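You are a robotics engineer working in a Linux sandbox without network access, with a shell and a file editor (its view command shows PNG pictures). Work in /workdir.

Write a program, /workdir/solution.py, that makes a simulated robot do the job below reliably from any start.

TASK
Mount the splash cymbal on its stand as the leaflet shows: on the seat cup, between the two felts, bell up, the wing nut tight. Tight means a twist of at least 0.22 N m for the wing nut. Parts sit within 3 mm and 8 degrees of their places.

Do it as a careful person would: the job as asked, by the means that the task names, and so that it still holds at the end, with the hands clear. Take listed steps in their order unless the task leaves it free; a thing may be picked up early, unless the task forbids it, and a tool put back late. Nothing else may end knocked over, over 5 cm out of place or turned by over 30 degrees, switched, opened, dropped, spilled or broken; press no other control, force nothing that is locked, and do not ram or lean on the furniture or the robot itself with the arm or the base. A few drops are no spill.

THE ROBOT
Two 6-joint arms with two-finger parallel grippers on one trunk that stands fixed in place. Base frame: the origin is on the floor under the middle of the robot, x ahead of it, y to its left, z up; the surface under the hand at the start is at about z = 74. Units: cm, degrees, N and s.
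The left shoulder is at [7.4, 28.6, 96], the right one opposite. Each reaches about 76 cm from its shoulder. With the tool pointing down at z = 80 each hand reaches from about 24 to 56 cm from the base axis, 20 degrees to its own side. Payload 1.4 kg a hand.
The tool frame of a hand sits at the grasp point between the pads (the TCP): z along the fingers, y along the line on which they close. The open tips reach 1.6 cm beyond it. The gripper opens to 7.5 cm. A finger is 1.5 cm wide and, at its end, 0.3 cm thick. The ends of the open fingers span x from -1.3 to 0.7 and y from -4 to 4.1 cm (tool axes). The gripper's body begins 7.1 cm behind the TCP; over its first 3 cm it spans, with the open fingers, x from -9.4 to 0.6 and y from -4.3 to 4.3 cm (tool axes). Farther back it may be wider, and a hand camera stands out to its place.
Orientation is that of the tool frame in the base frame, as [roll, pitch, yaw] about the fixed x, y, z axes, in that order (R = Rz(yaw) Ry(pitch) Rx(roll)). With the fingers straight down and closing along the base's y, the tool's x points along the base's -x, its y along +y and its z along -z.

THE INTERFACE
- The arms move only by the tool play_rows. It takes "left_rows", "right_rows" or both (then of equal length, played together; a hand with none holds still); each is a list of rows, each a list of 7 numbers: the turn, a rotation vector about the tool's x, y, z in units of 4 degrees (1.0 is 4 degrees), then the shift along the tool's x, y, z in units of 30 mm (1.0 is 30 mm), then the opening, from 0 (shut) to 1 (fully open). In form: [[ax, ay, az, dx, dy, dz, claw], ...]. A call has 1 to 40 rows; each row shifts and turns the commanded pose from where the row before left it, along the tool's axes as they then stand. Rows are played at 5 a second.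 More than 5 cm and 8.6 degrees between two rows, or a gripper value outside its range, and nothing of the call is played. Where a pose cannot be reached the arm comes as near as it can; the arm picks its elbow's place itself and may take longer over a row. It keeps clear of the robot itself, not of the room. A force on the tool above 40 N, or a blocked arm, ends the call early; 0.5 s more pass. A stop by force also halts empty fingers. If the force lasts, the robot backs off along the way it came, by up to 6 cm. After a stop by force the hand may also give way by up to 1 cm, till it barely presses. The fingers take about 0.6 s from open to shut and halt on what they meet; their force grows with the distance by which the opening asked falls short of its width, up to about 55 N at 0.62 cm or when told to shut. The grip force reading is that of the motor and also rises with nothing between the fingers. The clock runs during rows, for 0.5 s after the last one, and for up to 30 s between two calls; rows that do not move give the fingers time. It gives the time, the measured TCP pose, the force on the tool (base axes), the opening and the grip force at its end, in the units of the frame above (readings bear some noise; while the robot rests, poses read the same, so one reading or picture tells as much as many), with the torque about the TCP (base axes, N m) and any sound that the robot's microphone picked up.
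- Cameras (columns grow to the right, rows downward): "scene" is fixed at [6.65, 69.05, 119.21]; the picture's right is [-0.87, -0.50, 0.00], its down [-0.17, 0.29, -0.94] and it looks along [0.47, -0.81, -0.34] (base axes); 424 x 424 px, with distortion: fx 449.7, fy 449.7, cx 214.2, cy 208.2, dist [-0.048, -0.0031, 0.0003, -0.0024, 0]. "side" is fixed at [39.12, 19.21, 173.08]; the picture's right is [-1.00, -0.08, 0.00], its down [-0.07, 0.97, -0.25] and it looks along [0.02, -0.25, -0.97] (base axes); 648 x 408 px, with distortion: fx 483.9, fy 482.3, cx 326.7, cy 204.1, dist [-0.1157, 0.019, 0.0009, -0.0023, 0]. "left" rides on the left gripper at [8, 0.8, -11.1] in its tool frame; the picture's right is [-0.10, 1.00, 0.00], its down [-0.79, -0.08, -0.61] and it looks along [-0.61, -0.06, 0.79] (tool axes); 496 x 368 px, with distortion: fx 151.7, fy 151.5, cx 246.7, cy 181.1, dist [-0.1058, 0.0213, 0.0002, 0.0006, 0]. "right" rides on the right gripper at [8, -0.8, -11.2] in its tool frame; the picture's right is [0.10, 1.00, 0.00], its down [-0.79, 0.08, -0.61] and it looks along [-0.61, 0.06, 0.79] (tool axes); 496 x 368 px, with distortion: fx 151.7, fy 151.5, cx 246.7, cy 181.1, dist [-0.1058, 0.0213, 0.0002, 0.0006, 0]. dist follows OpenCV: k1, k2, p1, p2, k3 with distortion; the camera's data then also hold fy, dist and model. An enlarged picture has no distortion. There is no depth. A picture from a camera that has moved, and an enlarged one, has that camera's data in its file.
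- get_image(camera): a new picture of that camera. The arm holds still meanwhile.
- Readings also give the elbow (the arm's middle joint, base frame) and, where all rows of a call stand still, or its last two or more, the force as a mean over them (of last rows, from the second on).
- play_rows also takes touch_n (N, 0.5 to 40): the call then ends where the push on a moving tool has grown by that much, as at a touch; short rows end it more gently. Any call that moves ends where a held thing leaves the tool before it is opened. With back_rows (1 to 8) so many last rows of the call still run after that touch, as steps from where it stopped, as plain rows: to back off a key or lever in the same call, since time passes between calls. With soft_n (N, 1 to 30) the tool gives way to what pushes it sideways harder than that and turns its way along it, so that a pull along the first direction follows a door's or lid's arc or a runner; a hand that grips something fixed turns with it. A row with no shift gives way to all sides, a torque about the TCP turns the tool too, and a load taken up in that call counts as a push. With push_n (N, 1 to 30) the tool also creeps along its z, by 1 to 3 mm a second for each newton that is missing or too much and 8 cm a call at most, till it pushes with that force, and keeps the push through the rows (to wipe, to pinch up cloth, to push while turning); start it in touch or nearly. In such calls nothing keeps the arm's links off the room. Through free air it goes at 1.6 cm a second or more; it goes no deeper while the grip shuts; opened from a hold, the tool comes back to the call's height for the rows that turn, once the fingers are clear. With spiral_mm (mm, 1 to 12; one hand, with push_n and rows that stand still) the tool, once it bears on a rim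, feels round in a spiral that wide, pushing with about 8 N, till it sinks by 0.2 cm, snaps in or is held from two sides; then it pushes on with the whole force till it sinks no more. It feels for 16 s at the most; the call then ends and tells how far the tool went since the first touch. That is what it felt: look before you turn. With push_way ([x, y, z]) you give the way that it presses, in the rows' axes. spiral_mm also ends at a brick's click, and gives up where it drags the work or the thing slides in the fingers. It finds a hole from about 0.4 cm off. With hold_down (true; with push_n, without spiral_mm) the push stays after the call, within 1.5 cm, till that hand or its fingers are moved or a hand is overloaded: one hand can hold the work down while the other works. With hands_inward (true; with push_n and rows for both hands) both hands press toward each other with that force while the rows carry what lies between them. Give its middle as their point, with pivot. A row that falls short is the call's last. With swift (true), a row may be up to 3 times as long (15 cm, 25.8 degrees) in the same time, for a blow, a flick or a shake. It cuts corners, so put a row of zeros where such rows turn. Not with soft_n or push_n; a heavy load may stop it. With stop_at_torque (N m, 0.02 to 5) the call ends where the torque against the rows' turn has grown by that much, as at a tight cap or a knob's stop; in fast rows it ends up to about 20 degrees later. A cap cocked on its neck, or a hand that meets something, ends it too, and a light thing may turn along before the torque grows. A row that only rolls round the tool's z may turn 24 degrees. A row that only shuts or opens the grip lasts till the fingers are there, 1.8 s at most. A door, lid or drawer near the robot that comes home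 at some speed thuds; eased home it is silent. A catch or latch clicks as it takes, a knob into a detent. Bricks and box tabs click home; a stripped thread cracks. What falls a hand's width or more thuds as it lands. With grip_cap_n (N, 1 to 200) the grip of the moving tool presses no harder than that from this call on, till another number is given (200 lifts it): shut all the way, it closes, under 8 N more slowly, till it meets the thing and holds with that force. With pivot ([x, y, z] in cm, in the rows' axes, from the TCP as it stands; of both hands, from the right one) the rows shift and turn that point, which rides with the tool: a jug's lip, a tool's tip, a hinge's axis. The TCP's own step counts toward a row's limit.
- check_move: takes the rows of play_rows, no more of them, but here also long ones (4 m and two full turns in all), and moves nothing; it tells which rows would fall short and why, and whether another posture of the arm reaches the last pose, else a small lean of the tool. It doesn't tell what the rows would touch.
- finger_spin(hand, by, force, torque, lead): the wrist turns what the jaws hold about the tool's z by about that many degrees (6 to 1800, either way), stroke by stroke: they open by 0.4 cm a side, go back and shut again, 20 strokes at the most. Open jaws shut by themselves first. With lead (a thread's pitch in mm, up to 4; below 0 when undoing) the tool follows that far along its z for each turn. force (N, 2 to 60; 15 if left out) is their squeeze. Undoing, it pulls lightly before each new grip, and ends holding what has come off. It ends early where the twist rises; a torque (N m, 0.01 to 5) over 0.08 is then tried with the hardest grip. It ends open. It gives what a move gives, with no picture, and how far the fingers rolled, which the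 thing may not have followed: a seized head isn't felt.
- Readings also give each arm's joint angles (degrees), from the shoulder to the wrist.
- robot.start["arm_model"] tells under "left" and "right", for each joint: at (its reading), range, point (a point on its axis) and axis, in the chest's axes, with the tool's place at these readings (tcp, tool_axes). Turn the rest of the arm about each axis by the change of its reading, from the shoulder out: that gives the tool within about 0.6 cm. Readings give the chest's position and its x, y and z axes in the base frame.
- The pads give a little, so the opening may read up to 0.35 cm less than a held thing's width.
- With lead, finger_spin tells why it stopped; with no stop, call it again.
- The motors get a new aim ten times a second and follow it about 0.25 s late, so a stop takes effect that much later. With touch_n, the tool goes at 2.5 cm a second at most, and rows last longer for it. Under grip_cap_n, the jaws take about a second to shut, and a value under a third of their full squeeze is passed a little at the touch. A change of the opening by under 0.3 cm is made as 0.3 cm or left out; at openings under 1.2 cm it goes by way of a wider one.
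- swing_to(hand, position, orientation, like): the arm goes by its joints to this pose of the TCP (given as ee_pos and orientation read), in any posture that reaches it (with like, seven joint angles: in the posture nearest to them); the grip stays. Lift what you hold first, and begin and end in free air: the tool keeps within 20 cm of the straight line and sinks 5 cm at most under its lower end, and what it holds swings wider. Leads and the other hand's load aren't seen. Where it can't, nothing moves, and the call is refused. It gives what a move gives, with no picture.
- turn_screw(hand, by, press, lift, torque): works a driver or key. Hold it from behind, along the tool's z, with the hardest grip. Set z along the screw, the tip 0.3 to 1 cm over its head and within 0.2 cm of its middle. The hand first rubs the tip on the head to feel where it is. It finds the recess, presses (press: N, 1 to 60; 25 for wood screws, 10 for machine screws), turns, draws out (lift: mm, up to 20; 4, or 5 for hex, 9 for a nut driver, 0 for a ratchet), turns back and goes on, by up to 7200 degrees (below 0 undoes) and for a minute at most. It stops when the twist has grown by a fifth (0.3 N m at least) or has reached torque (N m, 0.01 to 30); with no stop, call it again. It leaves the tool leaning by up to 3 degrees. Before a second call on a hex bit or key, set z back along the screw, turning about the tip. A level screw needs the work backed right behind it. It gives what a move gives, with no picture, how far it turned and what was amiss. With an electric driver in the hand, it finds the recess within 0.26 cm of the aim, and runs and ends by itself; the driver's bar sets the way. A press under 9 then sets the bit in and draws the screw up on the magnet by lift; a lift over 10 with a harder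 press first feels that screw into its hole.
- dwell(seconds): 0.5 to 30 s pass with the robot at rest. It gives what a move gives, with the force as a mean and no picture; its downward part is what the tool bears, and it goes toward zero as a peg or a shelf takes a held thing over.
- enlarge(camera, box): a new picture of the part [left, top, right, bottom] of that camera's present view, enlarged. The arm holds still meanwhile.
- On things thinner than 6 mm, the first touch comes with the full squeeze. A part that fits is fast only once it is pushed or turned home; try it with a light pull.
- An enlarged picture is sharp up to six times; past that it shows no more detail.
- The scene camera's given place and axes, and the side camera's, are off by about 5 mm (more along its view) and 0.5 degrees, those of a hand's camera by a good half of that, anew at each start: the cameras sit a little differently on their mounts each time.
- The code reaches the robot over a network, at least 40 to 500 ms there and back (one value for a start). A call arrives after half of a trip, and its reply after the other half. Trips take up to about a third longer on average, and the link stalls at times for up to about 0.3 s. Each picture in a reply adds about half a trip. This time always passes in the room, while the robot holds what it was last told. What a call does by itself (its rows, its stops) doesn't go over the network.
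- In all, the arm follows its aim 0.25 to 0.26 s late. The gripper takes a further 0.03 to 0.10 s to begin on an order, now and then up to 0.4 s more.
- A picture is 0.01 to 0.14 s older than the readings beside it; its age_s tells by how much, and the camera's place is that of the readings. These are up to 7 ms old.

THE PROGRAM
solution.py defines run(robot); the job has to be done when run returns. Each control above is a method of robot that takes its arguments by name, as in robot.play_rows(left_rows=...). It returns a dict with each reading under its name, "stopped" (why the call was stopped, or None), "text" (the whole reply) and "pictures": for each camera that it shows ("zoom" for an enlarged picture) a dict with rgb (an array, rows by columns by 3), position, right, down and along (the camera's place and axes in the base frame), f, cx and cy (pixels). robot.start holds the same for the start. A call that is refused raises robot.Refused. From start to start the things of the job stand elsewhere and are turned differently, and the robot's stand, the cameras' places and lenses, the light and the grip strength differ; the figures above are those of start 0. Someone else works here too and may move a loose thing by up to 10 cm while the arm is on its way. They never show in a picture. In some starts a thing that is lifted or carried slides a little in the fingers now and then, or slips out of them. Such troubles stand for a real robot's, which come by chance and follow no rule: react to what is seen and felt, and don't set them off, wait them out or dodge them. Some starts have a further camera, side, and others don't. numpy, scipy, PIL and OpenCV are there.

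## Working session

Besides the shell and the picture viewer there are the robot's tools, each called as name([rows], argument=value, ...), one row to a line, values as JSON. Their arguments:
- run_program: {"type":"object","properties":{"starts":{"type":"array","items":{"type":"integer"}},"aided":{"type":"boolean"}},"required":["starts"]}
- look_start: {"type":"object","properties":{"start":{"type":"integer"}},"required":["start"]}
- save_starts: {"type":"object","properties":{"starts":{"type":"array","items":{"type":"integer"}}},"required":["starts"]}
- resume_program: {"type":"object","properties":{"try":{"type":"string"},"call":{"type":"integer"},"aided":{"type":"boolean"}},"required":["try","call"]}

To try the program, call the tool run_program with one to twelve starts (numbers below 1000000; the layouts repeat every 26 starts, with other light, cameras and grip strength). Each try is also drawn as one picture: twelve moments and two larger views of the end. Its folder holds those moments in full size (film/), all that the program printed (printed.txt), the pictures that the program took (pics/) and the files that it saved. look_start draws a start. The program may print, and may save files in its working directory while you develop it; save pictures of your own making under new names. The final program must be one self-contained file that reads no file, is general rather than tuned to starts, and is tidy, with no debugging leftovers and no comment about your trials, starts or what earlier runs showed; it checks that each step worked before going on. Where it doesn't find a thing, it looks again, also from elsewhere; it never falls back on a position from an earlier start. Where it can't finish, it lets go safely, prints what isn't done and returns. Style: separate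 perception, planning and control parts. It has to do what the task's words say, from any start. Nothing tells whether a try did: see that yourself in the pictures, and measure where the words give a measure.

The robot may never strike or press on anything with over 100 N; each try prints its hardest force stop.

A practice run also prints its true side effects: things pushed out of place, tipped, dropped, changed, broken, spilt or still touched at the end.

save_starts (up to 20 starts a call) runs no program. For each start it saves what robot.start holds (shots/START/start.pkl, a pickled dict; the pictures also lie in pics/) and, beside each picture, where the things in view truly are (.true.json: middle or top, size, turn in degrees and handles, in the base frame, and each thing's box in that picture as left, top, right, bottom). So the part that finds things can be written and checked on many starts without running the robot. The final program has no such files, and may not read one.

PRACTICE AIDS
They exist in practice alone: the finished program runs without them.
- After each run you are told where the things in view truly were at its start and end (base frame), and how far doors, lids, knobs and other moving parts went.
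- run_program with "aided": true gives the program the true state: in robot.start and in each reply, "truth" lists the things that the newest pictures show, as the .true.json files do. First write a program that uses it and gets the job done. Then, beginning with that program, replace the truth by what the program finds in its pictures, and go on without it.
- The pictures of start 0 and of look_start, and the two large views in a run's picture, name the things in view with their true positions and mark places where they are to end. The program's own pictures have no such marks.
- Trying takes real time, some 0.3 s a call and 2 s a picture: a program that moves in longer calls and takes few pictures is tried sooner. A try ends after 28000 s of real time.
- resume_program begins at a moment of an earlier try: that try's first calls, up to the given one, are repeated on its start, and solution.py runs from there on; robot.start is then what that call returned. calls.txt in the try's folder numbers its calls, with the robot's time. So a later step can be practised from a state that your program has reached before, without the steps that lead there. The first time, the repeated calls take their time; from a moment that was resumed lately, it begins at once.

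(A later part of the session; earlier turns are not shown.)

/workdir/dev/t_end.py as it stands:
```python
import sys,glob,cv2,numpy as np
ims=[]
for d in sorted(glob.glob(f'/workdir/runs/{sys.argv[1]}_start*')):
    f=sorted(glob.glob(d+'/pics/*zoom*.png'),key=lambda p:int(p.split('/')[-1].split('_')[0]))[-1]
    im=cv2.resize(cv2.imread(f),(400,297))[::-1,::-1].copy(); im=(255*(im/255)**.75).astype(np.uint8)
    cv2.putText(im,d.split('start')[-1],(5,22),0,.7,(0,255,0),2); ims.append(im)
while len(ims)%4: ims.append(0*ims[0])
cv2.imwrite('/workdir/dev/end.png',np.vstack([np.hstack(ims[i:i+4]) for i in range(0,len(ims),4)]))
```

View /workdir/dev/end.png

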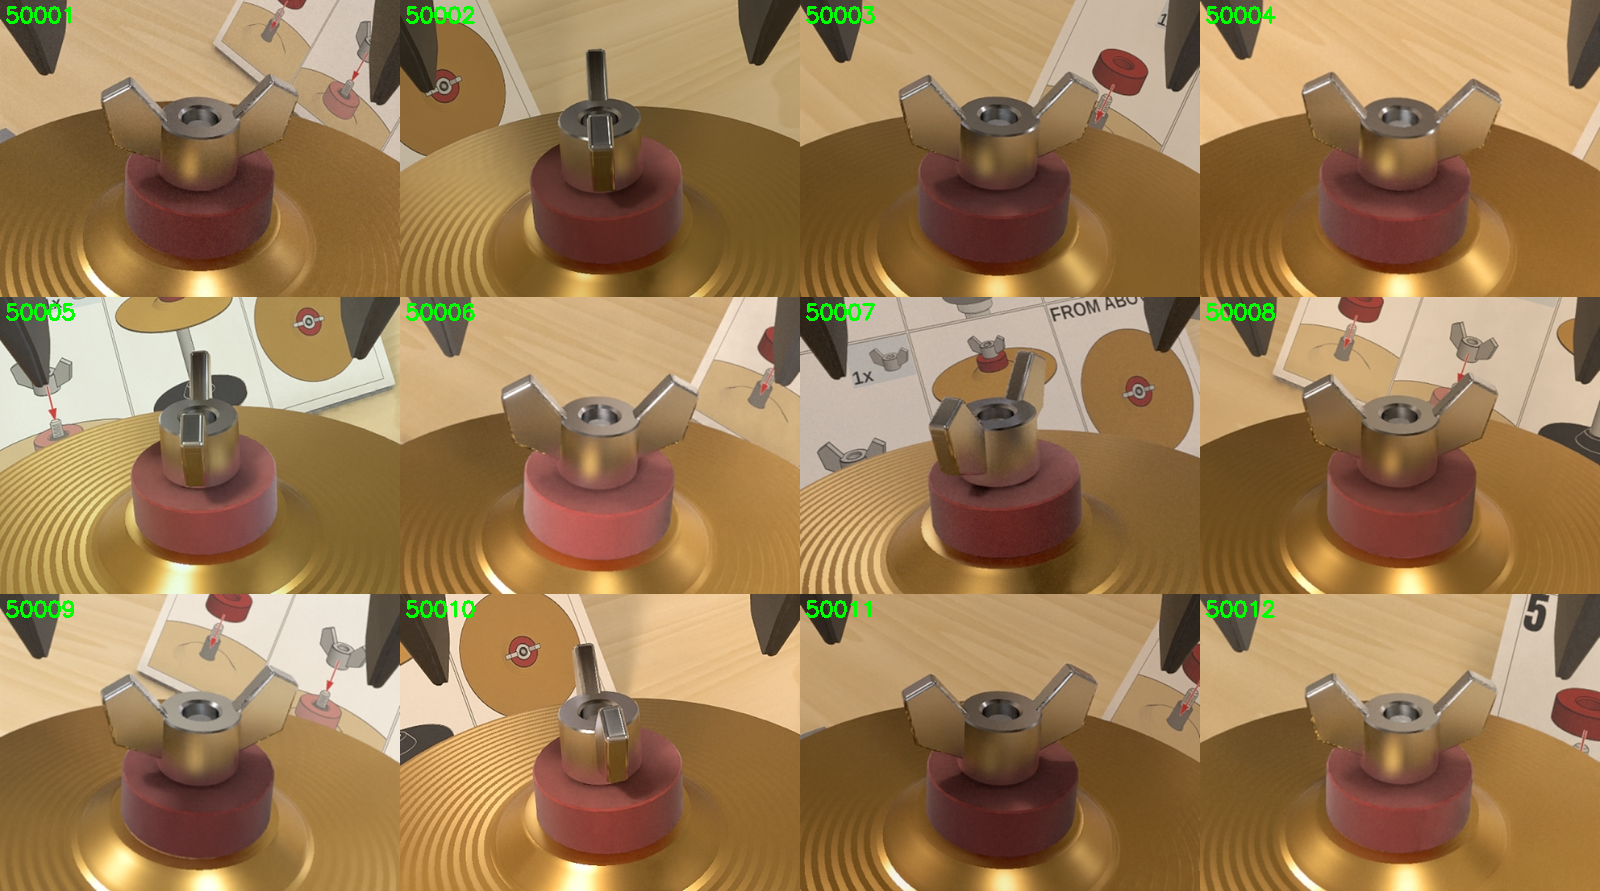

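run_program(starts=[50013,50014,50015,50016,50017,50018,50019,50020,50021,50022,50025,50026])

```text
start 50013: the program ran to its end; ended at 1036 s after 792 calls; force stops 0; side effects: none; picture: runs/096_start50013/film.png
truly, at the start (base frame, cm): seat cup middle [44.1, -6.9, 76.7], turned -27.0 degrees; cymbal felt middle [55.0, -5.5, 75.5], turned -90.0 degrees; splash cymbal middle [50.0, 25.0, 80.4], turned -90.0 degrees; cymbal felt middle [54.0, -14.0, 75.5], turned -90.0 degrees; wing nut middle [45.0, -14.0, 76.1], turned -65.0 degrees; cymbal stand middle [50.0, 7.0, 83.3], turned -90.0 degrees; grey parts board middle [50.0, 7.0, 77.8], turned -90.0 degrees
truly, at the end (base frame, cm): seat cup middle [50.1, 6.9, 88.9], turned -29.0 degrees; cymbal felt middle [50.1, 6.9, 88.6], turned -79.0 degrees; splash cymbal middle [50.1, 6.9, 88.7], turned -103.0 degrees; cymbal felt middle [50.1, 6.9, 90.0], turned -69.0 degrees; wing nut middle [50.0, 7.0, 91.9], turned -42.0 degrees; cymbal stand middle [50.0, 7.0, 83.3], turned -91.0 degrees; grey parts board middle [50.0, 7.0, 77.8], turned -90.0 degrees
The cymbal is mounted.

start 50014: the program ran to its end; ended at 867 s after 669 calls; force stops 0; side effects: none; picture: runs/096_start50014/film.png
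truly, at the start (base frame, cm): seat cup middle [45.5, -5.5, 76.7], turned -90.0 degrees; cymbal felt middle [55.0, -5.5, 75.5], turned -90.0 degrees; splash cymbal middle [50.0, 25.0, 80.4], turned -90.0 degrees; cymbal felt middle [53.9, -15.5, 75.5], turned -93.0 degrees; wing nut middle [45.0, -14.0, 76.1], turned -65.0 degrees; cymbal stand middle [50.0, 7.0, 83.3], turned -90.0 degrees; grey parts board middle [50.0, 7.0, 77.8], turned -90.0 degrees
truly, at the end (base frame, cm): seat cup middle [50.0, 6.9, 88.9], turned -79.0 degrees; cymbal felt middle [50.0, 6.8, 88.6], turned -77.0 degrees; splash cymbal middle [50.1, 6.9, 88.7], turned -96.0 degrees; cymbal felt middle [50.0, 6.9, 90.0], turned -67.0 degrees; wing nut middle [50.0, 7.0, 91.9], turned -33.0 degrees; cymbal stand middle [50.0, 7.0, 83.3], turned -91.0 degrees; grey parts board middle [50.0, 7.0, 77.8], turned -90.0 degrees
The cymbal is mounted.

start 50015: the program ran to its end; ended at 1093 s after 663 calls; force stops 0; side effects: none; picture: runs/096_start50015/film.png
truly, at the start (base frame, cm): seat cup middle [39.7, -11.2, 76.7], turned -41.0 degrees; cymbal felt middle [50.0, -10.5, 75.5], turned -90.0 degrees; splash cymbal middle [45.0, 20.0, 80.4], turned -90.0 degrees; cymbal felt middle [49.0, -19.0, 75.5], turned -90.0 degrees; wing nut middle [42.2, -19.4, 75.8], turned -4.0 degrees; cymbal stand middle [45.0, 2.0, 83.3], turned -90.0 degrees; grey parts board middle [45.0, 2.0, 77.8], turned -90.0 degrees
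truly, at the end (base frame, cm): seat cup middle [45.1, 2.0, 88.9], turned -32.0 degrees; cymbal felt middle [45.1, 2.0, 88.6], turned -86.0 degrees; splash cymbal middle [45.2, 2.0, 88.7], turned -99.0 degrees; cymbal felt middle [45.2, 2.0, 90.0], turned -63.0 degrees; wing nut middle [45.0, 2.0, 91.9], turned 143.0 degrees; address label middle [41.3, 69.0, 81.5], turned -90.0 degrees; label feeder middle [45.6, 69.0, 77.7], turned -90.0 degrees; cymbal stand middle [45.0, 2.0, 83.3], turned -91.0 degrees
The cymbal is mounted.

start 50016: the program ran to its end; ended at 934 s after 734 calls; force stops 0; side effects: none; picture: runs/096_start50016/film.png
truly, at the start (base frame, cm): seat cup middle [40.5, -15.5, 76.7], turned -90.0 degrees; cymbal felt middle [48.5, -14.2, 75.5], turned -128.0 degrees; splash cymbal middle [45.0, 15.0, 80.4], turned -90.0 degrees; cymbal felt middle [47.9, -23.1, 75.5], turned 115.0 degrees; wing nut middle [42.3, -24.6, 75.8], turned -112.0 degrees; cymbal stand middle [45.0, -3.0, 83.3], turned -90.0 degrees; grey parts board middle [45.0, -3.0, 77.8], turned -90.0 degrees
truly, at the end (base frame, cm): seat cup middle [45.2, -3.1, 88.9], turned -79.0 degrees; cymbal felt middle [45.1, -3.1, 88.6], turned -118.0 degrees; splash cymbal middle [45.3, -3.0, 88.7], turned -95.0 degrees; cymbal felt middle [45.2, -3.1, 90.0], turned 136.0 degrees; wing nut middle [45.1, -3.1, 91.9], turned 130.0 degrees; address label middle [41.3, 64.0, 81.5], turned -90.0 degrees; label feeder middle [45.6, 64.0, 77.7], turned -90.0 degrees; cymbal stand middle [45.1, -3.1, 83.3], turned -91.0 degrees
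The cymbal is mounted.

start 50017: the program ran to its end; ended at 961 s after 701 calls; force stops 0; side effects: none; picture: runs/096_start50017/film.png
truly, at the start (base frame, cm): seat cup middle [37.6, -10.8, 76.7], turned -62.0 degrees; cymbal felt middle [45.0, -10.5, 75.5], turned -90.0 degrees; splash cymbal middle [40.0, 20.0, 80.4], turned -90.0 degrees; cymbal felt middle [44.0, -19.0, 75.5], turned -90.0 degrees; wing nut middle [36.9, -20.5, 75.8], turned 116.0 degrees; cymbal stand middle [40.0, 2.0, 83.3], turned -90.0 degrees; grey parts board middle [40.0, 2.0, 77.8], turned -90.0 degrees
truly, at the end (base frame, cm): seat cup middle [40.1, 2.1, 88.9], turned -52.0 degrees; cymbal felt middle [40.2, 2.1, 88.6], turned -75.0 degrees; splash cymbal middle [40.2, 2.1, 88.7], turned -107.0 degrees; cymbal felt middle [40.2, 2.1, 90.0], turned -63.0 degrees; wing nut middle [40.1, 2.1, 91.9], turned 144.0 degrees; address label middle [36.3, 69.0, 81.5], turned -90.0 degrees; label feeder middle [40.6, 69.0, 77.7], turned -90.0 degrees; cymbal stand middle [40.1, 2.1, 83.3], turned -91.0 degrees; grey parts board middle [40.0, 2.0, 77.8], turned -90.0 degrees
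The cymbal is mounted.

start 50018: the program ran to its end; ended at 1394 s after 798 calls; force stops 0; side effects: none; picture: runs/096_start50018/film.png
truly, at the start (base frame, cm): seat cup middle [45.6, 1.1, 76.7], turned -52.0 degrees; cymbal felt middle [55.0, -0.5, 75.5], turned -90.0 degrees; splash cymbal middle [50.0, 30.0, 80.4], turned -90.0 degrees; cymbal felt middle [54.0, -9.0, 75.5], turned -90.0 degrees; wing nut middle [45.0, -9.0, 76.1], turned -65.0 degrees; cymbal stand middle [50.0, 12.0, 83.3], turned -90.0 degrees; grey parts board middle [50.0, 12.0, 77.8], turned -90.0 degrees
truly, at the end (base frame, cm): seat cup middle [50.1, 12.0, 88.9], turned -53.0 degrees; cymbal felt middle [50.1, 11.9, 88.6], turned -72.0 degrees; splash cymbal middle [50.1, 12.0, 88.7], turned -108.0 degrees; cymbal felt middle [50.1, 11.9, 90.0], turned -65.0 degrees; wing nut middle [50.0, 12.1, 91.9], turned -95.0 degrees; cymbal stand middle [50.0, 12.1, 83.3], turned -91.0 degrees; grey parts board middle [50.0, 12.0, 77.8], turned -90.0 degrees
Setback: the wing nut left the fingers.
Setback: the wing nut is not where it was.
Setback: the grip missed the wing nut.
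Setback: the wing nut is not where it was.
Setback: the grip missed the wing nut.
Setback: the wing nut is not where it was.
The cymbal is mounted.

start 50019: the program ran to its end; ended at 1110 s after 706 calls; force stops 0; side effects: none; picture: runs/096_start50019/film.png
truly, at the start (base frame, cm): seat cup middle [40.5, -10.5, 76.7], turned -90.0 degrees; cymbal felt middle [49.2, -12.3, 75.5], turned 93.0 degrees; splash cymbal middle [45.0, 20.0, 80.4], turned -90.0 degrees; cymbal felt middle [49.0, -19.0, 75.5], turned -90.0 degrees; wing nut middle [42.7, -19.1, 75.8], turned 114.0 degrees; cymbal stand middle [45.0, 2.0, 83.3], turned -90.0 degrees; grey parts board middle [45.0, 2.0, 77.8], turned -90.0 degrees; leaflet middle [73.5, 2.9, 87.3], turned -95.0 degrees
truly, at the end (base frame, cm): seat cup middle [45.0, 2.0, 88.9], turned -79.0 degrees; cymbal felt middle [45.0, 1.9, 88.6], turned 103.0 degrees; splash cymbal middle [45.0, 1.9, 88.7], turned -100.0 degrees; cymbal felt middle [45.0, 1.9, 90.0], turned -66.0 degrees; wing nut middle [45.0, 2.0, 91.9], turned 140.0 degrees; address label middle [41.3, 69.0, 81.5], turned -90.0 degrees; label feeder middle [45.6, 69.0, 77.7], turned -90.0 degrees; cymbal stand middle [45.0, 2.0, 83.3], turned -91.0 degrees
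Setback: the wing nut left the fingers.
The cymbal is mounted.

start 50020: the program ran to its end; ended at 1178 s after 690 calls; force stops 0; side effects: none; picture: runs/096_start50020/film.png
truly, at the start (base frame, cm): seat cup middle [41.9, -14.0, 76.7], turned -52.0 degrees; cymbal felt middle [50.0, -15.5, 75.5], turned -90.0 degrees; splash cymbal middle [45.0, 15.0, 80.4], turned -90.0 degrees; cymbal felt middle [49.0, -24.0, 75.5], turned -90.0 degrees; wing nut middle [42.5, -25.3, 75.8], turned 61.0 degrees; cymbal stand middle [45.0, -3.0, 83.3], turned -90.0 degrees; grey parts board middle [45.0, -3.0, 77.8], turned -90.0 degrees
truly, at the end (base frame, cm): seat cup middle [45.1, -3.2, 88.9], turned -42.0 degrees; cymbal felt middle [45.2, -3.1, 88.6], turned -86.0 degrees; splash cymbal middle [45.2, -3.2, 88.7], turned -110.0 degrees; cymbal felt middle [45.2, -3.1, 90.0], turned -81.0 degrees; wing nut middle [45.1, -3.2, 91.9], turned 150.0 degrees; address label middle [41.3, 64.0, 81.5], turned -90.0 degrees; label feeder middle [45.6, 64.0, 77.7], turned -90.0 degrees; cymbal stand middle [45.1, -3.2, 83.3], turned -91.0 degrees
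The cymbal is mounted.

start 50021: the program ran to its end; ended at 824 s after 622 calls; force stops 0; side effects: none; picture: runs/096_start50021/film.png
truly, at the start (base frame, cm): seat cup middle [35.5, -20.5, 76.7], turned -90.0 degrees; cymbal felt middle [45.0, -20.5, 75.5], turned -90.0 degrees; splash cymbal middle [40.0, 10.0, 80.4], turned -90.0 degrees; cymbal felt middle [44.0, -29.0, 75.5], turned -90.0 degrees; wing nut middle [35.0, -29.0, 76.1], turned -65.0 degrees; cymbal stand middle [40.0, -8.0, 83.3], turned -90.0 degrees; grey parts board middle [40.0, -8.0, 77.8], turned -90.0 degrees
truly, at the end (base frame, cm): seat cup middle [40.1, -8.1, 88.9], turned -132.0 degrees; cymbal felt middle [40.2, -8.1, 88.6], turned -70.0 degrees; splash cymbal middle [40.2, -8.1, 88.7], turned -107.0 degrees; cymbal felt middle [40.2, -8.1, 90.0], turned -56.0 degrees; wing nut middle [40.1, -8.1, 91.9], turned -37.0 degrees; address label middle [36.3, 59.0, 81.5], turned -90.0 degrees; label feeder middle [40.6, 59.0, 77.7], turned -90.0 degrees; cymbal stand middle [40.1, -8.1, 83.3], turned -91.0 degrees; grey parts board middle [40.0, -8.0, 77.8], turned -90.0 degrees
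Setback: the seat cup is not where it was.
The cymbal is mounted.

start 50022: the program ran to its end; ended at 986 s after 674 calls; force stops 0; side effects: none; picture: runs/096_start50022/film.png
truly, at the start (base frame, cm): seat cup middle [44.2, -20.8, 76.7], turned -116.0 degrees; cymbal felt middle [55.0, -20.5, 75.5], turned -90.0 degrees; splash cymbal middle [50.0, 10.0, 80.4], turned -90.0 degrees; cymbal felt middle [53.0, -28.3, 75.5], turned -173.0 degrees; wing nut middle [44.4, -28.2, 75.8], turned 152.0 degrees; cymbal stand middle [50.0, -8.0, 83.3], turned -90.0 degrees; grey parts board middle [50.0, -8.0, 77.8], turned -90.0 degrees
truly, at the end (base frame, cm): seat cup middle [50.2, -7.9, 88.9], turned -103.0 degrees; cymbal felt middle [50.2, -8.0, 88.6], turned -83.0 degrees; splash cymbal middle [50.3, -7.9, 88.7], turned -65.0 degrees; cymbal felt middle [50.3, -8.0, 90.0], turned -151.0 degrees; wing nut middle [50.2, -7.9, 91.9], turned 132.0 degrees; address label middle [46.3, 59.0, 81.5], turned -90.0 degrees; label feeder middle [50.6, 59.0, 77.7], turned -90.0 degrees; cymbal stand middle [50.2, -7.9, 83.3], turned -91.0 degrees; grey parts board middle [50.1, -8.0, 77.8], turned -90.0 degrees
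The cymbal is mounted.

start 50025: the program ran to its end; ended at 828 s after 631 calls; force stops 0; side effects: none; picture: runs/096_start50025/film.png
truly, at the start (base frame, cm): seat cup middle [45.5, -15.5, 76.7], turned -90.0 degrees; cymbal felt middle [55.1, -17.3, 75.5], turned 28.0 degrees; splash cymbal middle [50.0, 15.0, 80.4], turned -90.0 degrees; cymbal felt middle [54.0, -24.0, 75.5], turned -90.0 degrees; wing nut middle [45.0, -24.0, 76.1], turned -65.0 degrees; cymbal stand middle [50.0, -3.0, 83.3], turned -90.0 degrees; grey parts board middle [50.0, -3.0, 77.8], turned -90.0 degrees
truly, at the end (base frame, cm): seat cup middle [50.2, -2.8, 88.9], turned -78.0 degrees; cymbal felt middle [50.2, -2.8, 88.6], turned 21.0 degrees; splash cymbal middle [50.3, -2.9, 88.7], turned -69.0 degrees; cymbal felt middle [50.3, -2.9, 90.0], turned -73.0 degrees; wing nut middle [50.1, -2.8, 91.9], turned -44.0 degrees; address label middle [46.3, 64.0, 81.5], turned -90.0 degrees; label feeder middle [50.6, 64.0, 77.7], turned -90.0 degrees
The cymbal is mounted.

start 50026: the program ran to its end; ended at 891 s after 712 calls; force stops 0; side effects: none; picture: runs/096_start50026/film.png
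truly, at the start (base frame, cm): seat cup middle [45.5, -10.5, 76.7], turned -90.0 degrees; cymbal felt middle [55.3, -8.7, 75.5], turned 7.0 degrees; splash cymbal middle [50.0, 20.0, 80.4], turned -90.0 degrees; cymbal felt middle [52.5, -18.6, 75.5], turned 59.0 degrees; wing nut middle [45.0, -19.0, 76.1], turned -65.0 degrees; cymbal stand middle [50.0, 2.0, 83.3], turned -90.0 degrees; grey parts board middle [50.0, 2.0, 77.8], turned -90.0 degrees
truly, at the end (base frame, cm): seat cup middle [49.9, 2.1, 88.9], turned -79.0 degrees; cymbal felt middle [49.9, 2.0, 88.6], turned 21.0 degrees; splash cymbal middle [49.9, 2.0, 88.7], turned -100.0 degrees; cymbal felt middle [49.9, 2.0, 90.0], turned 93.0 degrees; wing nut middle [49.9, 2.1, 91.9], turned -42.0 degrees; address label middle [46.3, 69.0, 81.5], turned -90.0 degrees
The cymbal is mounted.
```

```bash
cd /workdir; python3 dev/t_end.py 096; for d in runs/096_start50013 runs/096_start50018 runs/096_start50016; do echo $d; awk '{printf "%s", substr($4,1,1)}' $d/calls.txt | sed -E 's/(p+)/ \1/g' | awk '{for(i=1;i<=NF;i++){n=gsub(/p/,"",$i); printf "%d%s ", n, $i}; print ""}'; done; echo; for k in "left the fingers" "grip missed" "not where it was" "not on its seat"; do echo "$k: events $(cat runs/09[01456]_*/printed.txt | grep -c "$k") tries $(grep -l "$k" runs/09[01456]_*/printed.txt | wc -l)"; done; cat runs/09[01456]_*/printed.txt | sort | uniq -c; cmp solution.py runs/096_start50026/solution.py && echo same
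```

```text
runs/096_start50013
2ggeeeeeeeeee 4ge 7ggee 5ggee 5ggee 5ggee 8ggee 2ggee 5ge 9ggee 6ggee 4ggee 5ggee 5ggee 2ggee 3ge 12ggeeee 4ggeeee 5ggeeee 5ggeeee 3ggeeee 3ge 11ggee 4ggee 3ggee 5ggee 2ggee 1ge 3ge 11ggee 6ggee 2ggee 7ggee 4ggee 5ggee 2ggee 7ggee 5ggee 5ggee 5ggee 6ggee 5ggee 5ggee 3ggee 12ggee 5ge 2ge 11ge 13ge 13ge 13ge 13ge 13ge 13ge 13ge 13ge 14ge 13ge 14ge 13ge 14ge 13ge 12ge 13ge 13ge 13ge 13ge 13ge 14ge 13ge 16ge 3 
runs/096_start50018
2ggeeeeeeee 4ge 7ggee 6ggee 5ggee 8ggee 2ggee 4ge 7ggee 6ggee 5ggee 4ggee 2ggee 4ge 10ggeeee 6ggeeee 5ggeeee 5ggeeee 8ggeeee 3ggeeee 3ge 7ggee 6ggee 5ggee 4ggee 2ggee 5ge 10ggeegeeeegeeeee 1geeeee 1geeeee 1geeeee 1geeeee 1geeeee 1geeee 3geeeeee 3ge 8gee 3ge 12gee 4ge 8g 5ge 4ge 8ggee 5ggee 2ggee 14ggee 4ge 2ge 12ge 12ge 12ge 13ge 12ge 13ge 13ge 13ge 14ge 12ge 11ge 11ge 11ge 13ge 14ge 13ge 13ge 13ge 12ge 14ge 14ge 12ge 13ge 12ge 2 
runs/096_start50016
2ggeeeeeeeee 4ge 7ggee 6ggee 4ggee 8ggee 2ggee 5ge 8ggee 6ggee 5ggee 4ggee 4ggee 2ggee 4ge 11ggeeee 6ggeeee 5ggeeee 5ggeeee 3ggeeee 3ge 7ggee 3ggee 5ggee 5ggee 5ggee 7ggee 4ggee 5ggee 4ggee 2ggee 4ge 8g 8ge 4ge 13ggee 5ggee 5ggee 2ggee 14ggee 4ge 2ge 12ge 12ge 12ge 12ge 13ge 13ge 13ge 11ge 12ge 13ge 12ge 13ge 13ge 14ge 13ge 14ge 14ge 12ge 12ge 12ge 11ge 13ge 12ge 12ge 2 

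left the fingers: events 13 tries 9
grip missed: events 2 tries 1
not where it was: events 32 tries 24
not on its seat: events 2 tries 2
      2 Setback: the felt is not on its seat.
     11 Setback: the felt is not where it was.
      6 Setback: the felt left the fingers.
      2 Setback: the grip missed the wing nut.
      7 Setback: the seat cup is not where it was.
      1 Setback: the stand is not where it was.
     13 Setback: the wing nut is not where it was.
      7 Setback: the wing nut left the fingers.
     60 The cymbal is mounted.
same
```

View /workdir/dev/end.png

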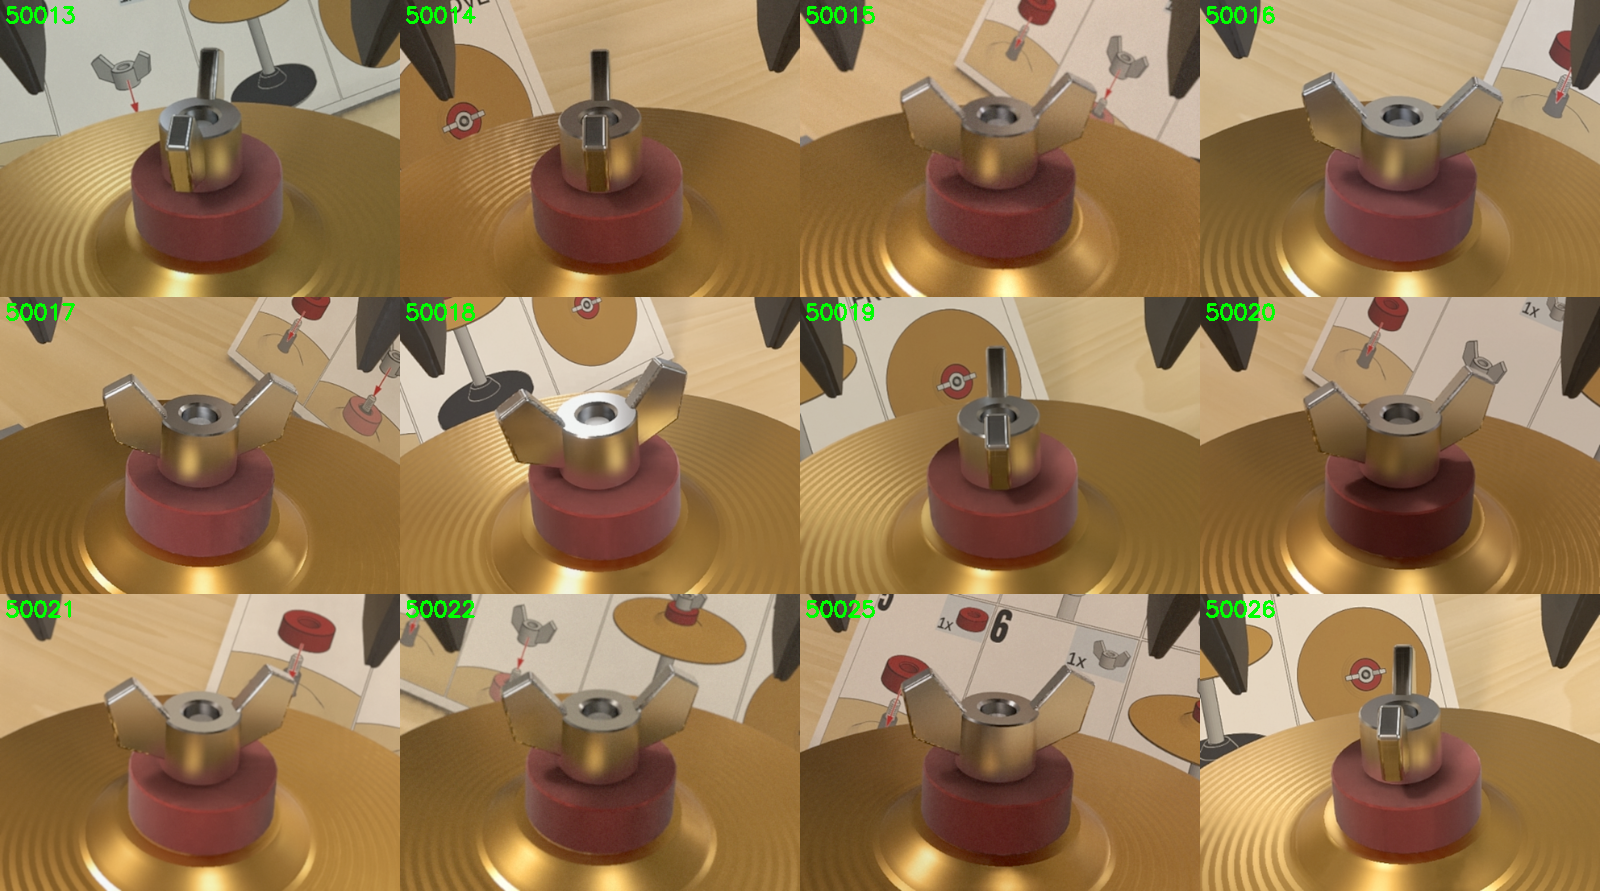

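View /workdir/runs/096_start50018/film.png

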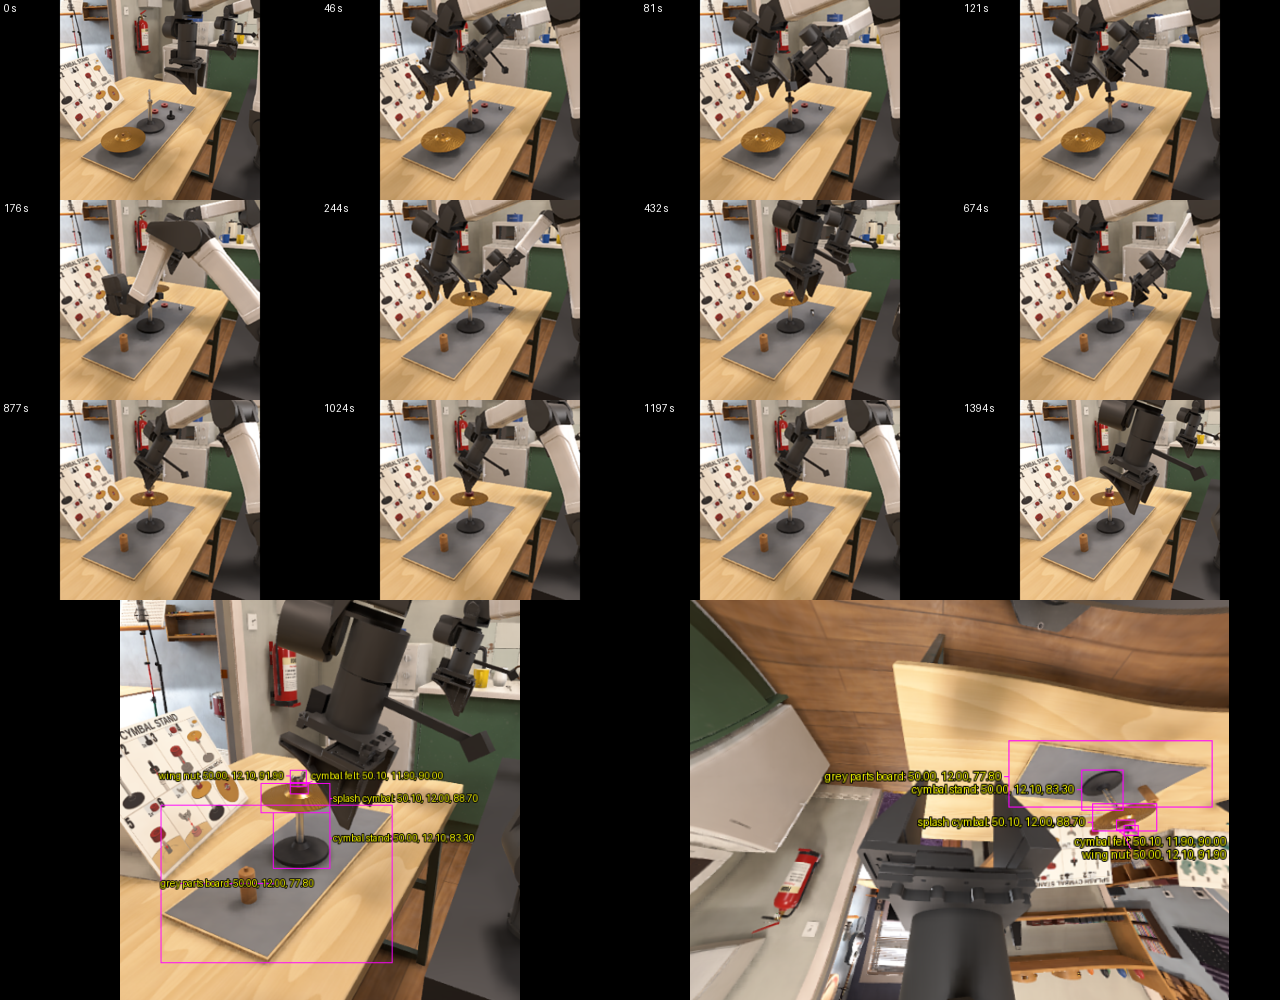

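```bash
cd /workdir && cmp solution.py dev/solution_090.py && echo same && python3 -m py_compile solution.py && wc -l solution.py && grep -nE "open\(|pickle|truth|imwrite|\.save\(" solution.py | head
```

```text
same
1940 solution.py
```

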